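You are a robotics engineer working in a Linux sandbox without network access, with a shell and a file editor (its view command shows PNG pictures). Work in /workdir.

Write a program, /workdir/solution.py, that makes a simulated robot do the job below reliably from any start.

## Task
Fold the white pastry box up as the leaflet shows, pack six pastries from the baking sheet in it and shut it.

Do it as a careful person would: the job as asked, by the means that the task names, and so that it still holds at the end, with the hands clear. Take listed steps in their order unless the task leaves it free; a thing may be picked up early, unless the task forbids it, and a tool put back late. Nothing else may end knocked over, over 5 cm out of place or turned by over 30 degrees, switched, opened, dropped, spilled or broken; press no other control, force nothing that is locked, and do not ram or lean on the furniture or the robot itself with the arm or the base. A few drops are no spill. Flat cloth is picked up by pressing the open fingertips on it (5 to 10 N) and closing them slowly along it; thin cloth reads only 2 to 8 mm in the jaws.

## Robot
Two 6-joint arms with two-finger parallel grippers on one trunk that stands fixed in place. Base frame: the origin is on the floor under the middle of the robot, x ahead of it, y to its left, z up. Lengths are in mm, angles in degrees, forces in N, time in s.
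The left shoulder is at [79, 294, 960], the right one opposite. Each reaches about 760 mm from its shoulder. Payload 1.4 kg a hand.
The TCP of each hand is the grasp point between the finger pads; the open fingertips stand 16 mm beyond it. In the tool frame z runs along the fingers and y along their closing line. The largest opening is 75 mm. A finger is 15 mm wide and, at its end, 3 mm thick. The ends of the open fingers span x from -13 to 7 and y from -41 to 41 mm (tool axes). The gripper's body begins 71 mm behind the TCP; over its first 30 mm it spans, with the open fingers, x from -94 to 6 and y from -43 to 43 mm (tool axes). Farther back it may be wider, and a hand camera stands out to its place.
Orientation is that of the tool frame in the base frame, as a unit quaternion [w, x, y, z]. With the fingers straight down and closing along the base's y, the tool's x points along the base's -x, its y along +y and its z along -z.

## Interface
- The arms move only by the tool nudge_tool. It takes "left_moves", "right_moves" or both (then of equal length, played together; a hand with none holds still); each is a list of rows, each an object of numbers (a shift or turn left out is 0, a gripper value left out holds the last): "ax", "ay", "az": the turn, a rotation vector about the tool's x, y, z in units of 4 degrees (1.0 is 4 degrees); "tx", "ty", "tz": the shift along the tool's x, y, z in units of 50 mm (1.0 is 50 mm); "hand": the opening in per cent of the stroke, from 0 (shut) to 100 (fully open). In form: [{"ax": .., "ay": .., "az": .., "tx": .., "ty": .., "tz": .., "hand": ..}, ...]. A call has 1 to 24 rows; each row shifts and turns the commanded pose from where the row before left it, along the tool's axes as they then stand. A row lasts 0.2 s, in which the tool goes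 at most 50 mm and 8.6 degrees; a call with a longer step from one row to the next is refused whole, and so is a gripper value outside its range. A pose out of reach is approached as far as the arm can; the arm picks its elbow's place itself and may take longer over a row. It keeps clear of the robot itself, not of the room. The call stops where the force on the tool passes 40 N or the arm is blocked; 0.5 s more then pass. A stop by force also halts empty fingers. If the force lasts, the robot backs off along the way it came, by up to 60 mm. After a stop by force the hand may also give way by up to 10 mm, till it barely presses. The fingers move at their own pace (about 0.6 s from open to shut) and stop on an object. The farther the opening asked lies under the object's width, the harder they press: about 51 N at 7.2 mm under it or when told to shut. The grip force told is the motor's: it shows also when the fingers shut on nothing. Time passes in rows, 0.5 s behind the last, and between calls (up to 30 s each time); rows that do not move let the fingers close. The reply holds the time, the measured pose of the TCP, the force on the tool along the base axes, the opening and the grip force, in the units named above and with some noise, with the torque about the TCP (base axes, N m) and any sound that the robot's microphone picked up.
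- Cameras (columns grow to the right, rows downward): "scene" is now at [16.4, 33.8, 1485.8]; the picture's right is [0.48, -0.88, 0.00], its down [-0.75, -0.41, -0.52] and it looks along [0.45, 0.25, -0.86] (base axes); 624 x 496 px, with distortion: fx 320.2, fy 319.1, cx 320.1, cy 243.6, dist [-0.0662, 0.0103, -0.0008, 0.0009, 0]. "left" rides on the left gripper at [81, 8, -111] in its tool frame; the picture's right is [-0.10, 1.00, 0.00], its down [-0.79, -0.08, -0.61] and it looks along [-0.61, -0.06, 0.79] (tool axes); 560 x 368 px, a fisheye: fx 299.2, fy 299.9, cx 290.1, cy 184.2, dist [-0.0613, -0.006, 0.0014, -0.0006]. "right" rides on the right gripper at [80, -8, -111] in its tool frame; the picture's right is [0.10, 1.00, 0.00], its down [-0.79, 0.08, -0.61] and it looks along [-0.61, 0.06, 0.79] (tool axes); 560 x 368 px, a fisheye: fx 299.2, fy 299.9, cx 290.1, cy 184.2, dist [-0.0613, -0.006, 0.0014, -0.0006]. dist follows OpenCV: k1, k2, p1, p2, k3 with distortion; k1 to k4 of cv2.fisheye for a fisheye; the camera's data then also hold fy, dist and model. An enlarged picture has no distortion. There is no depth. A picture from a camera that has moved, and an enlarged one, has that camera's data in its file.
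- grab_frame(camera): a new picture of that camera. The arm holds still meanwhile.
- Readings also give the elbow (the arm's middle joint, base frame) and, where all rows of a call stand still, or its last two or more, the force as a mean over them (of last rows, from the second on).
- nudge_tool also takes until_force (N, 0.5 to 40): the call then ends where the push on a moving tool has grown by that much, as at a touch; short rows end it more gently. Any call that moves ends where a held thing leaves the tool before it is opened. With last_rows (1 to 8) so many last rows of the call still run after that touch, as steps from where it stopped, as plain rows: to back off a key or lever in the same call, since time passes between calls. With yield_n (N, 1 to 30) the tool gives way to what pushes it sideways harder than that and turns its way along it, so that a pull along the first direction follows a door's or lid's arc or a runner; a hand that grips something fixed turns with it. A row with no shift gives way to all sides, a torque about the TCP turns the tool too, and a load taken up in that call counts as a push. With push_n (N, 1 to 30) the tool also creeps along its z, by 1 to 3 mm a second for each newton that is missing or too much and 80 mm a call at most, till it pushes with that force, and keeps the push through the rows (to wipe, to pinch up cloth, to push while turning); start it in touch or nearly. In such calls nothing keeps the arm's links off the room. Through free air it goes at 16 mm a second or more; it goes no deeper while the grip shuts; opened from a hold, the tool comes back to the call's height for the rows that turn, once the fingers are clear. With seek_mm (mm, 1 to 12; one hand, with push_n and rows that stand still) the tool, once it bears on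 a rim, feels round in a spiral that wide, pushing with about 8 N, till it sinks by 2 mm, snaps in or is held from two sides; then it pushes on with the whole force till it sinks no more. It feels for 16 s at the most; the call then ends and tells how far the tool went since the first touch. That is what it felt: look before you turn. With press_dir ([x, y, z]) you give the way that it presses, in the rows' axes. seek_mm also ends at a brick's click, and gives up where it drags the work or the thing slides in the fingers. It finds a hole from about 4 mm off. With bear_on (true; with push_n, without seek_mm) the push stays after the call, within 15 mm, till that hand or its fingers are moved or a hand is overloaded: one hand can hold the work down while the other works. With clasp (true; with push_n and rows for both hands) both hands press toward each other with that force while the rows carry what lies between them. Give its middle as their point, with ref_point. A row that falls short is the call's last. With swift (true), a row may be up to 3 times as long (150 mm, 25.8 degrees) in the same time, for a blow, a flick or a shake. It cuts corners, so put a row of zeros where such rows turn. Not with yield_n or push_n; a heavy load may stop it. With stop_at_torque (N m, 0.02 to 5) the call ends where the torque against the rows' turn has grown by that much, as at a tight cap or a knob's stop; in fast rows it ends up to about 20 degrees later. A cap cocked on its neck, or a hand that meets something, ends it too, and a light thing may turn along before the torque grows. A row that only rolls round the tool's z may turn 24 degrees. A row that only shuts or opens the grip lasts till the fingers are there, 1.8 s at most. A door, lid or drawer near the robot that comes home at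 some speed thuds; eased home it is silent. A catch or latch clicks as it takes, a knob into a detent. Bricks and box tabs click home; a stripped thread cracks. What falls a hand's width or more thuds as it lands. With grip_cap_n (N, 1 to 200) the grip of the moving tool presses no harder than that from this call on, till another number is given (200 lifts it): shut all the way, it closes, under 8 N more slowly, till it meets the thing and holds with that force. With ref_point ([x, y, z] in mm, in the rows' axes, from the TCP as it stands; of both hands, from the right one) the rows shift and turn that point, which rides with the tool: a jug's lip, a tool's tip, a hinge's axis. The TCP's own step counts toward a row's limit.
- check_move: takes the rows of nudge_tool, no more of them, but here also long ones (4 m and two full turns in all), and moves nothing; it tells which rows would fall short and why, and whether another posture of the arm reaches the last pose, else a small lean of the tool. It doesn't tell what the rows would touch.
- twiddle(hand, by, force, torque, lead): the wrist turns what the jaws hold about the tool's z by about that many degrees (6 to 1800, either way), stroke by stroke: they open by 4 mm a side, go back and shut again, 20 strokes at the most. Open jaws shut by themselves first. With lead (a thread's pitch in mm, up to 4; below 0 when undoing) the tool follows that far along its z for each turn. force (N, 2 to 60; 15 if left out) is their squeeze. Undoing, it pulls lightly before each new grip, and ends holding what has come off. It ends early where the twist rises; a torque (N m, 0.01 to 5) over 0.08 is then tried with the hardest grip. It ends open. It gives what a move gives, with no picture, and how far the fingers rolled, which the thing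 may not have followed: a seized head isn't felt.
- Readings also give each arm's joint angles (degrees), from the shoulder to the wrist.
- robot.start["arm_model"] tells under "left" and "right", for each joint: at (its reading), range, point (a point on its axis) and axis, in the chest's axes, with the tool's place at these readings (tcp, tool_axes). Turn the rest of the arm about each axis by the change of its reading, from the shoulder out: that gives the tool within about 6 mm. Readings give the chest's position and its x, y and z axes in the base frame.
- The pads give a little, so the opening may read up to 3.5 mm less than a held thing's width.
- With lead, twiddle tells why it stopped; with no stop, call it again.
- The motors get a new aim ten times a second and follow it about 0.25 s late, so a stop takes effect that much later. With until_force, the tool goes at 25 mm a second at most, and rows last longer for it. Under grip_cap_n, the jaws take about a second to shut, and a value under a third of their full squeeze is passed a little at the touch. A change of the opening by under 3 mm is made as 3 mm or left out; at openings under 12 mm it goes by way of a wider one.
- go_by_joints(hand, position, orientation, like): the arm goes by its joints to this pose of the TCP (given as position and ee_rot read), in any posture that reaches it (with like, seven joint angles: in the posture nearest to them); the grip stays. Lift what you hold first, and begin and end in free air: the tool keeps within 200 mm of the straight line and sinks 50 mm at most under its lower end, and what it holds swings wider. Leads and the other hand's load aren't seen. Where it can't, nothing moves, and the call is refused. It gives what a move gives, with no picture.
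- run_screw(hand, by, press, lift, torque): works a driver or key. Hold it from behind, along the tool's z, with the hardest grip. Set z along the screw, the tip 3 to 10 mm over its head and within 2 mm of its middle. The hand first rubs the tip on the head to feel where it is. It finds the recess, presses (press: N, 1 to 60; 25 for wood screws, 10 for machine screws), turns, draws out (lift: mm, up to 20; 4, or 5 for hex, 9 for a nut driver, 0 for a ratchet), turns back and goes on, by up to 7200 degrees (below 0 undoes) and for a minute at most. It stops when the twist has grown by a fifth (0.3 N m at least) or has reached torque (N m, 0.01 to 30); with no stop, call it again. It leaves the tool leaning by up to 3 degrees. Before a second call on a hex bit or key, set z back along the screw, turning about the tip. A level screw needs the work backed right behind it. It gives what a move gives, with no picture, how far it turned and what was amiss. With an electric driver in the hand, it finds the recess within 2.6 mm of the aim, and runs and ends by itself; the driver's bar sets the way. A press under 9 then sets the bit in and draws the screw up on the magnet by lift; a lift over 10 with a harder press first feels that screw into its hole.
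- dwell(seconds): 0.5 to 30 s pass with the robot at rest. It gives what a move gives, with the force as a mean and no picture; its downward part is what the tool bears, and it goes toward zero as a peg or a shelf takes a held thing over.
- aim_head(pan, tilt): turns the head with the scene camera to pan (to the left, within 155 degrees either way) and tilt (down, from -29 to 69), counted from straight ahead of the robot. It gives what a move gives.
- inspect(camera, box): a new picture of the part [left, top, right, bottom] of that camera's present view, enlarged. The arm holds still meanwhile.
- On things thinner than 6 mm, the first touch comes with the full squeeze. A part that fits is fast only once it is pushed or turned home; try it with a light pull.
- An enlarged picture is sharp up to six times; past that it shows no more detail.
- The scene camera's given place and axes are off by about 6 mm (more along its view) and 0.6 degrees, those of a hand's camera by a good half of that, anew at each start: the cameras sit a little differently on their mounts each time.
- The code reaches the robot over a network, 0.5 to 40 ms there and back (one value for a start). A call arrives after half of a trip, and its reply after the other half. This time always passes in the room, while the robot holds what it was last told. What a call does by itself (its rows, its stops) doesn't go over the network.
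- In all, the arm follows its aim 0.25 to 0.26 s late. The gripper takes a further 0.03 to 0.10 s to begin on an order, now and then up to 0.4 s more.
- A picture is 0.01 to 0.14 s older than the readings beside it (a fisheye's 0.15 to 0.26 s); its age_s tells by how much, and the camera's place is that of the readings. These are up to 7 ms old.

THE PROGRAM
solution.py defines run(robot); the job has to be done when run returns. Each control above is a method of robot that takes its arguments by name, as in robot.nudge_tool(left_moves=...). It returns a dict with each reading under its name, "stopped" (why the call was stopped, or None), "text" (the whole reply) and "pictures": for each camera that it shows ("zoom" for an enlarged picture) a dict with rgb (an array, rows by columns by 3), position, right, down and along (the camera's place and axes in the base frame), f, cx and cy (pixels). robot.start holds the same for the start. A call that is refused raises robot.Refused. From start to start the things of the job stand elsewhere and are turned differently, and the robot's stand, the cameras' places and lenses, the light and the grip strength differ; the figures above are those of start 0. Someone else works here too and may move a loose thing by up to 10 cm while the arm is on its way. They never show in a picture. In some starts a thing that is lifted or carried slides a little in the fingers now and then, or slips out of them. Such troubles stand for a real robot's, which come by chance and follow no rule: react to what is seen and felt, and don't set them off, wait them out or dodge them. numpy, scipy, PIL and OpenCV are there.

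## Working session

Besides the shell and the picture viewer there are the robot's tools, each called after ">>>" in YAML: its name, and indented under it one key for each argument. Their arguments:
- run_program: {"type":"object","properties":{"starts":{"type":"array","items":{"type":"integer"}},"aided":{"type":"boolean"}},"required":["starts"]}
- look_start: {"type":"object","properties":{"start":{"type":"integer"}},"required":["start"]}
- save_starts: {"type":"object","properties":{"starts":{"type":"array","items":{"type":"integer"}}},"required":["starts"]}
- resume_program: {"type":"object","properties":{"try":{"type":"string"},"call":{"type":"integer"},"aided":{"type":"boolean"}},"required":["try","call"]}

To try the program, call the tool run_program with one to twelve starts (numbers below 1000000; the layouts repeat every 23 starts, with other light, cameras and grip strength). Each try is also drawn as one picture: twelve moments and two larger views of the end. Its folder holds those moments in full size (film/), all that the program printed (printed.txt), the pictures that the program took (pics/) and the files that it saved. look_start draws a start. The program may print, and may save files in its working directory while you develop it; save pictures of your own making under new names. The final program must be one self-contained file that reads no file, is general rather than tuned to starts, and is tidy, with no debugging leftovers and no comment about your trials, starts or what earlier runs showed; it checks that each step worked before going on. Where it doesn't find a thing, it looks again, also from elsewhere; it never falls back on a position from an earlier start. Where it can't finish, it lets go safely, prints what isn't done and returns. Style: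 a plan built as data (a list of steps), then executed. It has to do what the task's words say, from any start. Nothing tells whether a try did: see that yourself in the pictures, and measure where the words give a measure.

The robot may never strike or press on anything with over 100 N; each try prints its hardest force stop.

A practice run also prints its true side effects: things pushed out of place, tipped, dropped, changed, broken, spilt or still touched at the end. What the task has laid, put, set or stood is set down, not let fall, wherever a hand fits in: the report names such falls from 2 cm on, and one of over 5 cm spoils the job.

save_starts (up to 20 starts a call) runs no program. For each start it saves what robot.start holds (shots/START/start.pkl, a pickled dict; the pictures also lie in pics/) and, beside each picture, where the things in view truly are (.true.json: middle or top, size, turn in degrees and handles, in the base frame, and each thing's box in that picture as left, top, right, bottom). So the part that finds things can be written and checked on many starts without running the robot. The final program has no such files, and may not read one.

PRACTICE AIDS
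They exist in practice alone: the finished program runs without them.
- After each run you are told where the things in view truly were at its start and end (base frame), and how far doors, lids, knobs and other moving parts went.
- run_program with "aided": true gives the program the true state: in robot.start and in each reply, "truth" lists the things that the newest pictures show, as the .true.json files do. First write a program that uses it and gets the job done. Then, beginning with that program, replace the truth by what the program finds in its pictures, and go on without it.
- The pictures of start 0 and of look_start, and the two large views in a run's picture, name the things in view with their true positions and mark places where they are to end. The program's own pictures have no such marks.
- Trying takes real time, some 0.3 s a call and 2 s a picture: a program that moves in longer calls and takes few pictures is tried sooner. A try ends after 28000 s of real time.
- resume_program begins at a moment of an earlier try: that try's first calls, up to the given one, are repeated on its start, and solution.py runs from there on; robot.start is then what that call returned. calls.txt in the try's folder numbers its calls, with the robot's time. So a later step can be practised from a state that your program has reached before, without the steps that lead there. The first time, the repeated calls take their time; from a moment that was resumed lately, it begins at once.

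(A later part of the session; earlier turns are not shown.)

```bash
cd /workdir; cat src/a_base.py; cat dev/devlib.py; cat dev/lg dev/sum
```

```text
"""Fold the white pastry box up, pack six pastries in it and shut it.

Lengths are in mm, angles in degrees, forces in N. The box frame has u toward the box's right side,
v toward its lid and w up from the table, with the origin under the middle of its base.
"""
from contextlib import suppress
from copy import copy
from dataclasses import dataclass, field, replace
from functools import cache
from itertools import product, takewhile

import cv2
import numpy as np
from scipy.optimize import least_squares
from scipy.spatial import ConvexHull, cKDTree
from scipy.spatial.transform import Rotation

X, Y, Z = np.eye(3)


class Failed(Exception):
    """A step cannot be done or did not work."""


class OutOfReach(Failed):
    """A hand cannot get where it is needed."""


class Stopped(Failed):
    """The robot ended a move early."""


def vec(*values):
    return np.array(values, float)


def unit(a):
    return a / np.linalg.norm(a, axis=-1, keepdims=True)


def turn(rotvec):
    return cv2.Rodrigues(np.radians(np.asarray(rotvec, float)))[0]


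def turn_of(matrix):
    return np.degrees(Rotation.from_matrix(matrix).as_rotvec())


def wrap(angle):
    return (angle + 180) % 360 - 180


def cross(a, b):
    a, b = np.asarray(a), np.asarray(b)
    return a[..., [1, 2, 0]] * b[..., [2, 0, 1]] - a[..., [2, 0, 1]] * b[..., [1, 2, 0]]


def frame(along, closing):
    """Tool axes with the fingers along one direction, closing as near to the other as can be."""
    z = unit(along)
    x = unit(cross(closing, z))
    return np.column_stack([x, cross(z, x), z])


def downward(heading=0.0, pitch=0.0, lean=0.0):
    """Tool axes: fingers down, closing across the heading, pointing ahead by pitch and to the left by lean."""
    return turn(Z * heading) @ turn(X * lean) @ turn(-Y * pitch) @ np.diag([-1.0, 1.0, -1.0])


# ---- development helpers
import pickle, os, json, time, sys, types, traceback
DRY=os.getcwd().startswith('/tmp/dry')
np.set_printoptions(precision=1,suppress=True,linewidth=220)
_m=types.ModuleType('sol'); sys.modules['sol']=_m
for _k,_v in list(globals().items()):
    if isinstance(_v,type) and _k in 'Aim Arm Body Box Crease View Room Eyes Job Hands Grasp Fit HandShot'.split(): _v.__module__='sol'; setattr(_m,_k,_v)
G=types.SimpleNamespace(most=800,blind=None,tries=None,quiet=0,robot=None,gauge=None,help=False,stop=None,spy=True,t0=time.time(),job=None)
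def r1(x): return round(float(x),1) if isinstance(x,(float,np.floating)) else x
def log(*a):
    if not G.quiet:
        with open('log.txt','a') as f: f.write(' '.join(str(r1(x)) for x in a).replace('np.float64','').replace('np.int64','')+'\n')
short=lambda k:''.join(w[0] for w in k.split())
def records(d,name='looks.pkl'):
    with open(d+'/'+name,'rb') as f:
        while True:
            try: r=pickle.load(f)
            except EOFError: return
            r['lens']['rgb']=cv2.imdecode(r.pop('png'),1); yield r
class Counted:
    def __init__(s,robot,n=0): s._r=robot; s.n=n; s.start=robot.start; s.Refused=robot.Refused; s.truth={}; s.pastries=[]; s.note(robot.start); s.t=robot.start['time_s']
    def note(s,r):
        s.fresh={}
        for t in r.get('truth') or []:
            n=t['name']; n=n[17:] if n.startswith('white pastry box ') else n
            s.truth[n]=t; s.fresh[n]=t
        s.seen=[t for t in r.get('truth') or [] if t['name']=='pastry']
    def __getattr__(s,k):
        f=getattr(s._r,k)
        def g(**kw):
            s.n+=1
            if s.n>G.most: raise SystemError('too many calls')
            r=f(**kw); s.t=r.get('time_s',s.t)
            if r.get('pictures'): s.note(r)
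            if k in('inspect','grab_frame') and 'heard' in r.get('text',''): log('SOUND in picture call'); G.job.body.clicks+=r['text'].count('click')
            return r
        return g
def exact_box(things):
    t=things['white pastry box']; v=vec(t['centre'][0],t['centre'][1],t['yaw']); folds={k:h['now'] for k,h in things.items() if 'now' in h and k in PANELS}
    def res(p):
        b=Box(*p,folds); r=[*(p-v)]
        for k,h in G.robot.fresh.items():
            if k in PANELS and 'pivot' in h and PANELS[k].parent=='base': r+=list((np.array(h['pivot'])-b.crease(k).origin)[:2])
        return r
    return Box(*least_squares(res,v).x,folds)
def aided(): return not DRY and 'white pastry box' in G.robot.truth
def true_box():
    t=exact_box(G.robot.truth); cal,true=G.gauge; p=cal.at(true.local(vec(t.x,t.y,TABLE)))
    return Box(p[0],p[1],wrap(t.yaw+cal.yaw-true.yaw),t.folds)
def true_pastries(): return [G.gauge[0].at(G.gauge[1].local(np.array(t['centre']))) for t in G.robot.seen]
def keep(eyes,view,kind,**k):
    with open('looks.pkl','ab') as f:
        pickle.dump(dict(n=G.robot.n,kind=kind,lens={a:b for a,b in view.lens.items() if a!='rgb'},png=cv2.imencode('.png',view.rgb)[1],place=view.place,axes=view.axes,hidden=cv2.imencode('.png',view.hidden)[1],
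            room=(cv2.imencode('.png',np.minimum(eyes.room.inside,255).astype(np.uint8))[1],cv2.imencode('.png',eyes.room.things.astype(np.uint8))[1],eyes.room.tint,eyes.room.red,eyes.room.light),
            truth=true_box() if aided() and G.gauge else None,fresh=list(G.robot.fresh),pastries=true_pastries() if aided() and G.gauge else None,**k),f)
def unkeep(r):
    room=Room.__new__(Room); i,t,room.tint,room.red,room.light=r['room']; room.inside=cv2.imdecode(i,0).astype(float); room.things=cv2.imdecode(t,0).astype(float); room.chart()
    eyes=Eyes(None); eyes.room=room
    return eyes,View(r['lens'],r['place'],r['axes'],cv2.imdecode(r['hidden'],0))
def spy(job,names):
    if G.quiet or not G.spy or not aided(): return ''
    v=job.eyes.close_up(job.box); keep(job.eyes,v,'spy',prior=job.box); t=true_box(); f=G.robot.fresh
    return (f'box {vec(*job.box.local(t.at(0,0))[:2],wrap(t.yaw-job.box.yaw))} ' if 'bw' in names else '')+' '.join(f"{short(k)}{'' if k in f else '?'}={t.fold(k):.0f}" for k in PANELS if short(k) in names.split())+(f" tilt {f['white pastry box']['tilt']}" if f.get('white pastry box',{}).get('tilt') else '')
def _wrap(cls,name):
    def deco(f):
        old=getattr(cls,name); setattr(cls,"raw_"+name,old); setattr(cls,name,lambda s,*a,**k:f(old,s,*a,**k))
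    return deco
@_wrap(Job,'rehearse')
def _(old,s,*a):
    G.quiet+=1
    try: return old(s,*a)
    finally: G.quiet-=1
@_wrap(Eyes,'close_up')
def _(old,s,box): G.zoom=old(s,box); return G.zoom
@_wrap(Eyes,'calibrate')
def _(old,s,box):
    b=old(s,box)
    if aided(): G.gauge=(b,exact_box(G.robot.truth)); log('  gauge',vec(b.x-G.gauge[1].x,b.y-G.gauge[1].y,wrap(b.yaw-G.gauge[1].yaw)))
    log(f'[{G.robot.n} {G.robot.t:.0f}s] blank',vec(b.x,b.y,b.yaw)); return b
@_wrap(Eyes,'hand_shot')
def _(old,s,arm):
    shot=old(s,arm)
    if not DRY: keep(s,shot.view(arm.offset,arm.mount),'hand')
    return shot
@_wrap(Eyes,'find')
def _(old,s,last,box,doubts):
    try: b=old(s,last,box,doubts)
    except Failed:
        if not(G.help and aided()): keep(s,s.wide,'wide',prior=box); keep(s,G.zoom,'find',last=last,prior=box,doubts=doubts,got=None); log('  lost',s.quality); raise
        b=None
    keep(s,s.wide,'wide',prior=box); keep(s,G.zoom,'find',last=last,prior=box,doubts=doubts,got=b)
    line=f'[{G.robot.n} {G.robot.t:.0f}s] q{s.quality[0]}/{s.quality[1]}'
    if b: line+=f' {vec(b.x,b.y,b.yaw)} '+' '.join(f'{short(k)}={b.fold(k):.0f}' for k in NAMES if k in doubts or abs(b.fold(k)-box.fold(k))>3)
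    if aided():
        t=true_box(); bad=b is None
        if b:
            e={k:b.fold(k)-t.fold(k) for k in G.robot.fresh if k in PANELS}; bad=b.apart(t)>8 or any(abs(v)>(12 if k in ROLLED else 6) for k,v in e.items())
            line+=f' | err {vec(b.x-t.x,b.y-t.y,wrap(b.yaw-t.yaw))} '+' '.join(f'{short(k)}{v:+.0f}' for k,v in e.items() if abs(v)>2.5)
        if bad: line+=' WRONG '+' '.join(f'{short(k)}={v:.0f}' for k,v in t.folds.items() if abs(v)>2 and k in G.robot.fresh)
        if bad and G.help: b=replace(t,folds={**(b or box).folds,**{k:t.fold(k) for k in G.robot.fresh if k in PANELS and (abs(t.fold(k))>1 or (b or box).fold(k))}})
    log(line); return b
@_wrap(Eyes,'glance')
def _(old,s,box,doubts):
    b=old(s,box,doubts); keep(s,G.zoom,'glance',prior=box,doubts=doubts,got=b); t=true_box() if aided() else None
    if b is None or 'lid' in doubts: log('  glance',s.quality,b and vec(b.x-box.x,b.y-box.y,b.yaw-box.yaw,b.fold('back wall'),b.fold('lid')),'true',t and vec(t.x-box.x,t.y-box.y,wrap(t.yaw-box.yaw),t.fold('back wall'),t.fold('lid')))
    if G.help and t:
        if 'lid' in doubts: s.hand_shot(s.body.right)
        if 'lid' in doubts and 'lid' in G.robot.fresh: return t
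        return (b or box) if t.apart(box)<9 else None
    return b
@_wrap(Eyes,'pastry_near')
def _(old,s,arm,place):
    p=old(s,arm,place); t=min(true_pastries(),key=lambda t:np.linalg.norm(t-p),default=None) if aided() else None
    log('    hand sees',(p-place)[:2],'' if t is None else ('true',t-place)); return p
def checkpoint(job,number):
    b=job.body; r,rep,w=b.robot,b.reply,job.eyes.wide; b.robot=None; b.reply={'text':'','stopped':None}
    pickle.dump((job,G.gauge,r.n,r.truth),open(f'ck_{number}.pkl','wb')); b.robot,b.reply=r,rep
def run(robot,resume=None):
    G.robot=robot=Counted(robot); first=0; steps=plan()
    if resume:
        job,G.gauge,robot.n,robot.truth=pickle.load(open(resume,'rb')); job.body.robot=robot; job.body.reply=robot.start; first=int(resume.split('_')[-1][:-4]); job.body.__dict__.setdefault('clicks',0); [job.__dict__.setdefault(k,v) for k,v in vars(Job(job.body,job.eyes)).items()]
    else: body=Body(robot); job=Job(body,Eyes(body))
    G.job=job
    if G.blind is not None: _f=Eyes.guesses; Eyes.guesses=lambda s,*a:__import__('itertools').islice(_f(s,*a),G.blind)
    try:
        for number,step in list(enumerate(steps))[first:G.stop]:
            if not DRY: checkpoint(job,number)
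            log(f'== {number} {step.text} (call {robot.n})')
            if G.tries: step.tries=G.tries
            if not carry_out(job,step): log('NOT DONE',step.text); print('Not done:',step.text); break
        else: log('ALL DONE'); print('all done'); DRY or checkpoint(job,G.stop or 99); log(f'== {G.stop or 99} end (call {robot.n})')
    except Exception: log(traceback.format_exc()); raise
    log(f'end {robot.t:.0f}s real {time.time()-G.t0:.0f}s')
if os.environ.get('WAYS'):
    @_wrap(Arm,'swing_to')
    def _(old,s,aim,things):
        t0=time.time(); path=old(s,aim,things); dt=time.time()-t0
        if G.quiet: return path
        P=[s.aim.about(TIP)]+[a.about(TIP) for a in path]
        sp=np.array([s.spaces(a.toward(b,t),things) for a,b in zip(P,P[1:]) for t in np.linspace(0,1,6)])
        log('  way',s.name,len(path),f'{dt:.2f}s','least',sp.min(0),'ends',sp[0][:2],sp[-1][:2],'top',max(a.point[2] for a in P)-TABLE)
        return path
#!/bin/bash
# lg RUN_START [from-step [to-step]]
awk -v a=${2:-0} -v b=${3:-99} '/^== /{n=$2} n>=a&&n<=b' /workdir/runs/${1%_*}_start${1#*_}/log.txt | sed -E "s/Grasp\(name=|length=|, depth|side=|along=|slant=//g; s/ +/ /g" | cut -c1-${W:-170}
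#!/bin/bash
# sum RUN : the notable lines of each start
for d in /workdir/runs/$1_start*; do echo "--- $(basename $d): $(grep '^== ' $d/log.txt | awk '{printf "%s:%s ", $2, $NF}' | tr -d ')')"; grep -h "FAILED\|BLIND\|WRONG\|DONE\|Error\|^end\|SHORT" $d/log.txt | cut -c1-${W:-140} | uniq -c | head -${N:-14}; done
```

```bash
cd /workdir; cat src/b_arm.py
```

```text
# ---------------------------------------------------------------- arms

JOINTS = [0, 1, 3, 4, 5, 6]
STIFFNESS = np.radians([80, 80, 80, 10, 10, 10])     # N m per degree
DEAD_BAND = vec(0.2, 0.45, 0.5, 0.42, 0.3, 0.32)     # what friction keeps a joint short of its aim
FLEX = 0.08 / STIFFNESS                              # give that the motors' readings do not show
TORQUE_NOISE = vec(0.7, 1, 1, 0.1, 0.1, 0.1)
AMPLE = 12.0                                         # a margin to the joints' ends past which more is no better
MOST_TRAIL = 13.0                                    # a joint that trails its aim by more counts as blocked
ELBOW_STRAIGHT = 14.0
STROKE = 75.0
TIP = vec(0, 0, 16)
TABLE = 740.0
HOVER = TABLE + 110
MOUNT_FRONT, MOUNT_TOP = 150.0, 895.0                # the plate that carries the arms
FREE_AIR = vec(30, 40, 25)                           # a travelling hand's distance from the box, the table and the plate
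CRAMPED = 3000.0                                     # a way that lacks more of that, summed in squares, is not taken
DETOURS = sorted(((up + down) / 8 + (abs(bow[0]) + abs(bow[1])) * 0.6, up, down, bow) for up, down, bow in
                 product((0, 40, 80, 130), (0, 40, 80, 130), ((0, 0), (-8, -6), (-16, -12), (0, -20), (-24, -22), (-16, 12))))
FINGER = np.array([(x, y, z) for z, wide, thick in ((16, 5, 2.5), (2, 16, 4), (-12, 28, 6), (-35, 56, 16), (-58, 85, 25))
                   for x in np.linspace(-wide, 6, 2 + wide // 30) for y in (0, thick)], float)
BULK = np.array([(x, y, z) for x in (-94, -60, -27, 6) for y in (-45, -15, 15, 45) for z in (-68, -100, -135)]
                + [(x, y, z) for x in (70, 106) for y in (-25, 0, 25) for z in (-102, -138)] + [(20, 0, -150), (45, 0, -140)]
                + [(-44 + 45 * np.cos(a), 45 * np.sin(a), z) for a in np.arange(8) * np.pi / 4 for z in range(-165, -290, -30)])


@dataclass
class Aim:
    """The tool's point `at` lies on `point`; there it pushes on the world with `force` and twists it with `torque`."""
    point: np.ndarray
    axes: np.ndarray
    gap: float = None
    at: np.ndarray = field(default_factory=TIP.copy)
    force: np.ndarray = field(default_factory=lambda: np.zeros(3))
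    torque: np.ndarray = field(default_factory=lambda: np.zeros(3))

    def about(self, at):
        """The same pose, told by another point of the tool."""
        return replace(self, point=self.point + self.axes @ (at - self.at), at=at)

    def shifted(self, shift, **changes):
        return replace(self, point=self.point + shift, **changes)

    def turned(self, origin, rotvec, **changes):
        step = turn(rotvec)
        return replace(self, point=origin + step @ (self.point - origin), axes=step @ self.axes, **changes)

    def back(self, distance, **changes):
        """Drawn back along the fingers."""
        return self.shifted(-distance * self.axes[:, 2], **changes)

    def idle(self):
        return replace(self, force=np.zeros(3), torque=np.zeros(3))

    def tcp(self):
        return self.point - self.axes @ self.at

    def hull(self):
        """Points on the outside of the gripper, its camera and its wrist."""
        finger = FINGER + Y * (self.gap or 0) / 2
        return np.vstack([finger, finger * vec(1, -1, 1), BULK]) @ self.axes.T + self.tcp()

    def bulk(self):
        """The hull without the fingers' ends."""
        points = self.hull()
        return points[(points - self.tcp()) @ self.axes[:, 2] < -30]

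    def off_plate(self):
        """How far the hand is from the robot's plate."""
        points = self.bulk()
        return np.maximum(points[:, 0] - MOUNT_FRONT, points[:, 2] - MOUNT_TOP).min()

    def clearance(self, points):
        """About how far the points are from the hand."""
        x, y, z = ((points - self.tcp()) @ self.axes).T
        y, half = np.abs(y), (self.gap or 0) / 2
        wide, thick = np.interp(-z, [-16, 12, 58], [5, 28, 88]), np.interp(-z, [-16, 12, 55], [2.5, 6, 25])
        parts = [(x - 6, (-wide - x) * 0.7, half - y, y - half - thick, z - 16, -71 - z),
                 (x - 8, -94 - x, y - 45, z + 66, -140 - z),
                 (x - 106, 70 - x, y - 25, z + 102, -140 - z),
                 (x - 70, -x, y - 12, z + 130, -160 - z),
                 (np.hypot(x + 44, y) - 45, z + 135, -290 - z)]
        return min(np.max(part, axis=0).min(initial=999) for part in parts)

    def toward(self, other, share):
        def mix(a, b):
            return a + (b - a) * share
        axes = turn(turn_of(other.axes @ self.axes.T) * share) @ self.axes
        return Aim(mix(self.point, other.point), axes, mix(self.gap, other.gap), mix(self.at, other.at),
                   mix(self.force, other.force), mix(self.torque, other.torque))


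class Arm:
    """Kinematics of one arm, its measured errors, and what it was last told."""

    def __init__(self, start, name):
        model = start["arm_model"][name]
        chest, origin = np.array(start["chest axes"]).T, np.array(start["chest position"])
        self.name = name
        self.side = 1 if name == "left" else -1
        self.home = np.array(model["at"], float)[JOINTS]
        self.range = np.array(model["range"], float)[JOINTS]
        self.range[2, 0] = ELBOW_STRAIGHT
        self.points = np.array(model["point"])[JOINTS] @ chest.T + origin
        self.spins = unit(np.array(model["axis"])[JOINTS] @ chest.T)
        self.home_tcp = chest @ np.array(model["tcp"]) + origin
        self.home_axes = Rotation.from_matrix(chest @ np.array(model["tool_axes"]).T).as_matrix()
        self.offset = np.zeros(6)
        self.mount = np.zeros(6)
        self.room = None
        self.tightest = AMPLE
        self.read(start)
        self.adopt(self.gap)
        self.astray = False         # whether a stop has left the robot's own command in doubt
        camera, (tcp, axes) = start["pictures"][name], self.chain(self.q)[:2]
        frame = Rotation.from_matrix(np.column_stack([camera["right"], camera["down"], camera["along"]])).as_matrix()
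        self.camera = axes.T @ (camera["position"] - tcp), axes.T @ frame

    def chain(self, q):
        """TCP, tool axes, and each joint's place and axis."""
        axes, shift, points, spins = np.eye(3), np.zeros(3), [], []
        for point, spin, angle in zip(self.points, self.spins, q - self.home):
            points.append(axes @ point + shift)
            spins.append(axes @ spin)
            step = turn(spin * angle)
            shift = shift + axes @ (point - step @ point)
            axes = axes @ step
        return axes @ self.home_tcp + shift, axes @ self.home_axes, np.array(points), np.array(spins)

    def solve(self, tcp, axes, q, margin=0.0):
        """Joint angles near q that give the pose with that margin to the joints' ends, or None."""
        low, high = self.range[:, 0] + margin, self.range[:, 1] - margin
        for _ in range(40):
            place, frame, points, spins = self.chain(q)
            error = np.r_[tcp - place, 200 * np.radians(turn_of(axes @ frame.T))]
            if np.linalg.norm(error) < 0.03:
                return q
            jacobian = np.vstack([cross(spins, place - points).T, 200 * spins.T])
            step = np.degrees(np.linalg.solve(jacobian.T @ jacobian + 30 * np.eye(6), jacobian.T @ error))
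            after = np.clip(q + step * min(1.0, 20 / np.abs(step).max()), low, high)
            if np.abs(after - q).max() < 1e-4:
                break
            q = after
        return None

    def levers(self, q, at):
        """Joint torques (N m) for each newton at the tool's point `at`."""
        tcp, axes, points, spins = self.chain(q)
        return cross(spins, tcp + axes @ at - points) / 1000

    def sag(self, q):
        tcp, axes, points, spins = self.chain(q)
        masses = [(1, 1.47, (points[1] + points[2]) / 2), (2, 0.98, (points[2] + points[3]) / 2),
                  (3, 0.47, points[4]), (4, 0.4, points[5]), (5, 0.7, tcp + axes @ vec(-26, 0, -93))]
        torque = np.zeros(6)
        for last, mass, centre in masses:
            torque[:last + 1] -= 9.81e-3 * mass * cross(spins, centre - points)[:last + 1, 2]
        return FLEX * torque

    def note(self, tcp, axes, near):
        exact = self.solve(tcp, axes, near, -5)
        self.q = near if exact is None else exact

    def read(self, reply):
        w, x, y, z = reply[self.name + "_ee_rot"]
        self.note(np.array(reply[self.name + "_position"], float), Rotation.from_quat([x, y, z, w]).as_matrix(),
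                  np.array(reply[self.name + "_joint angles"], float)[JOINTS])
        self.gap = float(reply[self.name + "_finger_gap"])

    def adopt(self, gap):
        """Take the pose as read for the commanded one."""
        self.told = self.due = self.wanted = self.q.copy()
        self.slack = np.zeros(6)
        self.aim = Aim(*self.pose(), gap)

    def load(self):
        """Joint torques with which the arm presses on something."""
        return STIFFNESS * (self.told - self.slack - self.q)

    def true_angles(self):
        return self.q + self.offset + self.sag(self.q) - FLEX * self.load()

    def pose(self, at=TIP):
        """Where the tool's point `at` truly is, and the tool's axes."""
        tcp, axes = self.chain(self.true_angles())[:2]
        return tcp + axes @ at, axes

    def push(self, at=None):
        """The force that the tool puts on the world, reckoned from how far the joints trail."""
        levers = self.levers(self.q, self.aim.at if at is None else at)
        return np.linalg.lstsq(levers / TORQUE_NOISE[:, None], self.load() / TORQUE_NOISE, rcond=None)[0]

    def bearing(self, point):
        return np.degrees(np.arctan2(*(point - self.points[0])[1::-1]))

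    def middle(self, point):
        """A posture in the middle of the joints' ranges that faces the point."""
        wrist = self.chain(np.r_[self.home[:4], 90, 0])[0]
        return vec(self.home[0] + self.spins[0, 2] * wrap(self.bearing(point) - self.bearing(wrist)), 35, 95, 40, 90, 0)

    def angles_for(self, aim, near=None, margin=4.0):
        """The readings at which the tool is truly at the aim, and the torques for its force; None out of reach."""
        q = self.solve(aim.tcp(), aim.axes, self.middle(aim.point) if near is None else near + self.offset, -4)
        if q is None:
            return None
        torque = self.levers(q, aim.at) @ aim.force + self.chain(q)[3] @ aim.torque
        q = q - self.offset - self.sag(q) + FLEX * torque
        for angles in (q, q + torque / STIFFNESS):
            if np.any(angles < self.range[:, 0] + margin) or np.any(angles > self.range[:, 1] - margin):
                return None
        return q, torque

    def reach(self, aim):
        """The readings for an aim that the arm is to swing to."""
        found = self.angles_for(aim)
        if found is None:
            raise OutOfReach(f"the {self.name} hand cannot reach {aim.point.round()}")
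        return found[0]

    def row(self, gap):
        """The next row toward the joint angles that are due."""
        tcp, axes = self.chain(self.told)[:2]
        for share in 0.8 ** np.arange(20):
            told = self.due if share == 1 else self.told + share * (self.due - self.told)
            new_tcp, new_axes = self.chain(told)[:2]
            shift, angle = axes.T @ (new_tcp - tcp), turn_of(axes.T @ new_axes)
            if np.linalg.norm(shift) < 49 and np.linalg.norm(angle) < 8.4:
                break
        self.told = told
        row = dict(zip(("tx", "ty", "tz", "ax", "ay", "az"), map(float, np.r_[shift / 50, angle / 4])))
        row["hand"] = float(np.clip(100 * gap / STROKE, 0, 100))
        return row

    def steps_to(self, aim, pace):
        """Number of rows from the last aim to this one."""
        shift = np.linalg.norm(aim.tcp() - self.aim.tcp()) + 2.5 * np.linalg.norm(aim.force - self.aim.force)
        angle = np.linalg.norm(turn_of(aim.axes @ self.aim.axes.T)) + 0.9 * np.linalg.norm(aim.force - self.aim.force)
        return int(np.ceil(max(shift / pace, angle / min(7.0, 0.5 * pace), 1)))

    def rows_to(self, aim, count):
        """Rows to the aim, with what friction and the wanted force take added to the command."""
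        start = self.aim
        if abs(start.at[1] - aim.at[1]) > abs(start.gap - aim.gap) / 2 + 1 or np.any(start.at[::2] != aim.at[::2]):
            start = start.about(aim.at)
        rows = []
        for share in np.arange(1, count + 1) / count:
            between = start.toward(aim, share)
            found = self.angles_for(between, self.wanted, 0.8)
            if found is None:
                raise OutOfReach(f"the {self.name} hand cannot reach {between.point.round()}")
            rows.append(self.row_for(*found, between.gap))
        self.aim = aim
        return rows

    def row_for(self, q, torque, gap):
        self.slack = np.clip(self.slack + 4 * (q - self.wanted), -DEAD_BAND, DEAD_BAND)
        self.wanted = q
        self.due = q + torque / STIFFNESS + self.slack
        return self.row(gap)

    def clear(self, aim):
        """Whether the hand keeps off the robot's plate, the table and the other things on it."""
        return aim.off_plate() > 15 and (self.room is None or self.room.spare(aim.bulk()) > 7)

    def spaces(self, aim, things):
        """How far the hand is from the things, from the table with what stands on it, and from the robot's plate."""
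        return vec(aim.clearance(things), self.room.spare(aim.hull()) if self.room else 999, aim.off_plate())

    def by_joints(self, first, last, bow):
        """Aims on the way that the joints take between two aims, with shoulder and elbow bowed aside by that much."""
        start, end = (self.solve(aim.tcp(), aim.axes, seed, -5) for aim, seed in ((first, self.wanted), (last, self.middle(last.point))))
        if start is None or end is None:
            return []
        count = max(int(np.ceil(np.abs(end - start).max() / 9)), 4 if any(bow) else 1)
        postures = [start + (end - start) * share + np.sin(np.pi * share) ** 0.6 * vec(0, *bow, 0, 0, 0) for share in np.arange(1, count) / count]
        poses = [self.chain(np.clip(q, self.range[:, 0] + 5, self.range[:, 1] - 5))[:2] for q in postures]
        return [Aim(tcp + axes @ TIP, axes, last.gap) for tcp, axes in poses]

    def swing_to(self, aim, things):
        """Aims that lead to this one through free air: up as far as need be, over by the joints, and down."""
        self.reach(aim)
        ends = [end.idle().about(TIP) for end in (self.aim, aim)]
        spaces = [np.maximum(self.spaces(end, things), 0) for end in ends]

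        @cache
        def raised(end, lift):
            return self.over(ends[end], ends[end].point[2] + lift)

        def crowding(path, bound):
            total = 0.0
            for a, b in zip(path, path[1:]):
                count = 1 + int(np.linalg.norm(a.hull() - b.hull(), axis=1).max() / 20)
                for pose in (a.toward(b, share) for share in np.arange(1, count + 1) / count):
                    gained = [space - 2 + 0.25 * np.linalg.norm(pose.point - end.point) for space, end in zip(spaces, ends)]
                    total += (np.clip(np.min([FREE_AIR, *gained], axis=0) - self.spaces(pose, things), 0, 40) ** 2).sum()
                    if total > bound:
                        return total
            return total

        chosen, least = None, np.inf
        for detour, up, down, bow in DETOURS:
            if detour >= least:
                break
            first, last = raised(0, up), raised(1, down)
            path = [ends[0]] + [first] * (up > 0) + self.by_joints(first, last, bow) + [last] * (down > 0)
            cost = detour + crowding(path + ends[1:], least - detour)
            if cost < least:
                chosen, least = path[1:], cost
                why = up, down, bow  #D
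        if least > 100 and not G.quiet: log('  crowded', self.name, least, why, spaces)  #D
        if least > CRAMPED:
            raise OutOfReach(f"the {self.name} hand has no free way to {aim.point.round()}")
        return chosen + [aim]

    def margin(self, aims):
        """How far the joints stay from their ends on the way through the aims; below 0 where one is out of reach."""
        least, near = 90.0, None
        for aim in aims:
            found = self.angles_for(aim, near, 0.0) if self.clear(aim) else None
            if found is None:
                return -1.0
            near = found[0]
            told = near + found[1] / STIFFNESS
            if Aim(*self.chain(told)[:2], aim.gap, np.zeros(3)).off_plate() <= 15:
                return -1.0
            low, high = np.minimum(near, told) - self.range[:, 0], self.range[:, 1] - np.maximum(near, told)
            stretch, wind_up = low[2] ** 2 / 100, 4 * (MOST_TRAIL - np.abs(told - near).max())
            least = min(least, *low, *high, stretch, wind_up)
        return least

    def best(self, options, aims_of, others=(), things=None):
        """The first option whose aims leave ample room to the joints' ends and to the other hand's aims, else the roomiest."""
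        tree = cKDTree(np.vstack([aim.hull() for aim in others])) if others else None
        chosen, most = None, 2.0
        for option in options:
            aims = aims_of(option)
            score = min(AMPLE, (min(tree.query(aim.hull())[0].min() for aim in aims) - 22) / 2) if others else AMPLE
            if things is not None and score > most:
                score = min(score, 1.5 * min(aim.clearance(things) for aim in aims))
            score = min(score, self.margin(aims)) if score > most else score
            if score > most:
                chosen, most = option, score
            if most >= AMPLE:
                break
        if chosen is None:
            raise OutOfReach(f"the {self.name} hand finds no way to the work")
        self.tightest = min(self.tightest, most)
        return chosen

    def over(self, aim, height):
        """The aim raised toward that height as far as the arm reaches, without its force."""
        free = aim.idle()
        lifts = (free.shifted(Z * lift) for lift in np.arange(height - aim.point[2], 0, -8))
        return next((lifted for lifted in lifts if self.angles_for(lifted, None, 5)), free)

    def miss(self):  #D
        return self.pose(self.aim.at)[0] - self.aim.point  #D

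    def here(self):
        """An idle aim at the pose that the tool has."""
        return Aim(*self.pose(), self.aim.gap)


class Body:
    """Both arms, and the calls that move them."""

    def __init__(self, robot):
        self.robot = robot
        self.left, self.right = Arm(robot.start, "left"), Arm(robot.start, "right")
        self.arms = (self.left, self.right)
        self.reply = robot.start
        self.things = np.zeros((0, 3))      # points that a hand on its way has to clear
        self.clicks = 0

    def other(self, arm):
        return self.right if arm is self.left else self.left

    def take(self, reply):
        self.reply = reply
        self.clicks += sum(line.count("click") for line in reply["text"].splitlines() if line.startswith("heard"))
        if "heard" in reply["text"]: log("SOUND", [l for l in reply["text"].split("\n") if "heard" in l])  #D
        for arm in self.arms:
            arm.read(reply)

    def play(self, rows, **options):
        for first in range(0, max(map(len, rows.values())), 24):
            moves = {arm.name + "_moves": part[first:first + 24] for arm, part in rows.items()}
            self.take(self.robot.nudge_tool(**moves, **options))
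            for arm in rows:
                arm.astray = arm.astray or f"{arm.name} hand out of reach" in self.reply["text"]
            if "short by" in self.reply["text"]: log("SHORT", [l for l in self.reply["text"].split("\n") if "short by" in l])  #D
            if self.reply["stopped"]:
                for arm in self.arms:
                    arm.adopt(arm.gap if arm in rows else arm.aim.gap)
                    arm.astray = True
                raise Stopped(f"a move was {self.reply['stopped']}")

    def move(self, paths, pace=35.0, rest=0, **options):
        """Lead each arm through its list of aims; the lists' items are reached together."""
        saved = {arm: dict(vars(arm)) for arm in paths}
        rows = {arm: [] for arm in paths}
        try:
            for index in range(max(map(len, paths.values()))):
                aims = {arm: path[min(index, len(path) - 1)] for arm, path in paths.items()}
                aims = {arm: aim if aim.gap is not None else replace(aim, gap=arm.aim.gap) for arm, aim in aims.items()}
                count = max(arm.steps_to(aim, pace) for arm, aim in aims.items())
                for arm, aim in aims.items():
                    rows[arm] += arm.rows_to(aim, count)
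        except Failed:
            for arm, state in saved.items():
                vars(arm).update(state)
            raise
        while any(arm.told is not arm.due for arm in paths):
            for arm in paths:
                rows[arm].append(arm.row(arm.aim.gap))
        self.play({arm: part + [{"hand": part[-1]["hand"]}] * rest for arm, part in rows.items()}, **options)

    def go(self, arm, *aims, **options):
        self.move({arm: list(aims)}, **options)

    def grip(self, arm, gap, cap, rows=2):
        """Work the fingers alone, with no more than that force."""
        arm.aim = replace(arm.aim, gap=gap)
        self.play({arm: [{"hand": 100 * gap / STROKE}] * rows}, grip_cap_n=cap)

    def persist(self, paths, **options):
        """Move on although the card gives way between the fingers or holds a hand back."""
        holds = {arm: [arm.aim] for arm in self.arms if arm.aim.force.any()}
        for _ in range(3):
            with suppress(Stopped):
                return self.move(paths, **options)
            paths = {**holds, **paths}
            log("  persist", self.reply["stopped"])  #D

    def insist(self, arm, aim, **options):
        self.persist({arm: [aim]}, **options)

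    def guide(self, arm, aim, drift, ways, rounds=2, pace=12):
        """Go to the aim and make up what the tool misses it by along those ways; returns the new allowance."""
        for _ in range(rounds):
            self.insist(arm, aim.shifted(drift), pace=pace)
            miss = ways @ (arm.pose(aim.at)[0] - aim.point)
            drift = drift - 0.8 * miss @ ways
            if np.linalg.norm(miss) < 3:
                break
        return drift

    def reset(self, arm):
        """Set the robot's command anew to the one that is reckoned with here."""
        tcp, axes = arm.chain(arm.told)[:2]
        quaternion = np.roll(Rotation.from_matrix(axes).as_quat(), 1)
        with suppress(self.robot.Refused):
            self.take(self.robot.go_by_joints(hand=arm.name, position=tcp.tolist(), orientation=quaternion.tolist(),
                                              like=list(map(float, self.reply[arm.name + "_joint angles"]))))
            arm.astray = bool(self.reply["stopped"])
        log("  reset", arm.name, arm.astray, arm.told - arm.q)  #D

    def travel(self, goals, rest=0):
        """Swing each arm through free air to its aim."""
        for arm in goals:
            if arm.astray:
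                self.reset(arm)
        things = np.vstack([self.things] + [arm.aim.hull() for arm in self.arms if arm not in goals])
        self.move({arm: arm.swing_to(aim, things) for arm, aim in goals.items()}, pace=45, rest=rest)
        for arm in goals:
            if np.abs(arm.told - arm.q).max() > 1: log("ASTRAY", arm.name, arm.astray, arm.told - arm.q)  #D
            if np.abs(arm.told - arm.q).max() > 1.4:
                self.reset(arm)

    def park(self, *arms):
        """Lift the hands off the work and swing them out of the head's view."""
        goals = {arm: Aim(vec(290, arm.side * 520, TABLE + 200), downward(arm.side * 35, 15), STROKE) for arm in arms}
        goals = {arm: aim for arm, aim in goals.items() if np.linalg.norm(arm.aim.point - aim.point) > 40}
        if goals:
            self.travel(goals)

    def wait(self, seconds):
        self.take(self.robot.dwell(seconds=seconds))

    def grips(self, arm, least, most):
        return least < arm.gap < most


class Rehearsal(Body):
    """Stands in for the robot to find out whether moves are in reach; nothing moves."""

    def __init__(self, body):
        vars(self).update(vars(body))
        self.left, self.right = self.arms = tuple(map(copy, body.arms))
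        for arm in self.arms:
            arm.tightest, arm.astray = AMPLE, False

    def move(self, paths, **_):
        for arm, path in paths.items():
            for aim in path:
                found = arm.angles_for(aim, arm.wanted, 1.5)
                if found is None:
                    raise OutOfReach(f"the {arm.name} hand cannot reach {aim.point.round()}")
                arm.q = arm.wanted = found[0]
                arm.told, arm.slack = found[0] + found[1] / STIFFNESS, np.zeros(6)
                arm.aim = aim if aim.gap is not None else replace(aim, gap=arm.aim.gap)
                arm.gap = max(arm.aim.gap, CARD)

    def travel(self, goals, rest=0):
        for arm, aim in goals.items():
            arm.wanted = arm.reach(aim)
        self.move({arm: [aim] for arm, aim in goals.items()})

    def play(self, rows, **_):
        pass

    def wait(self, seconds):
        pass

    def grips(self, arm, least, most):
        return True
```

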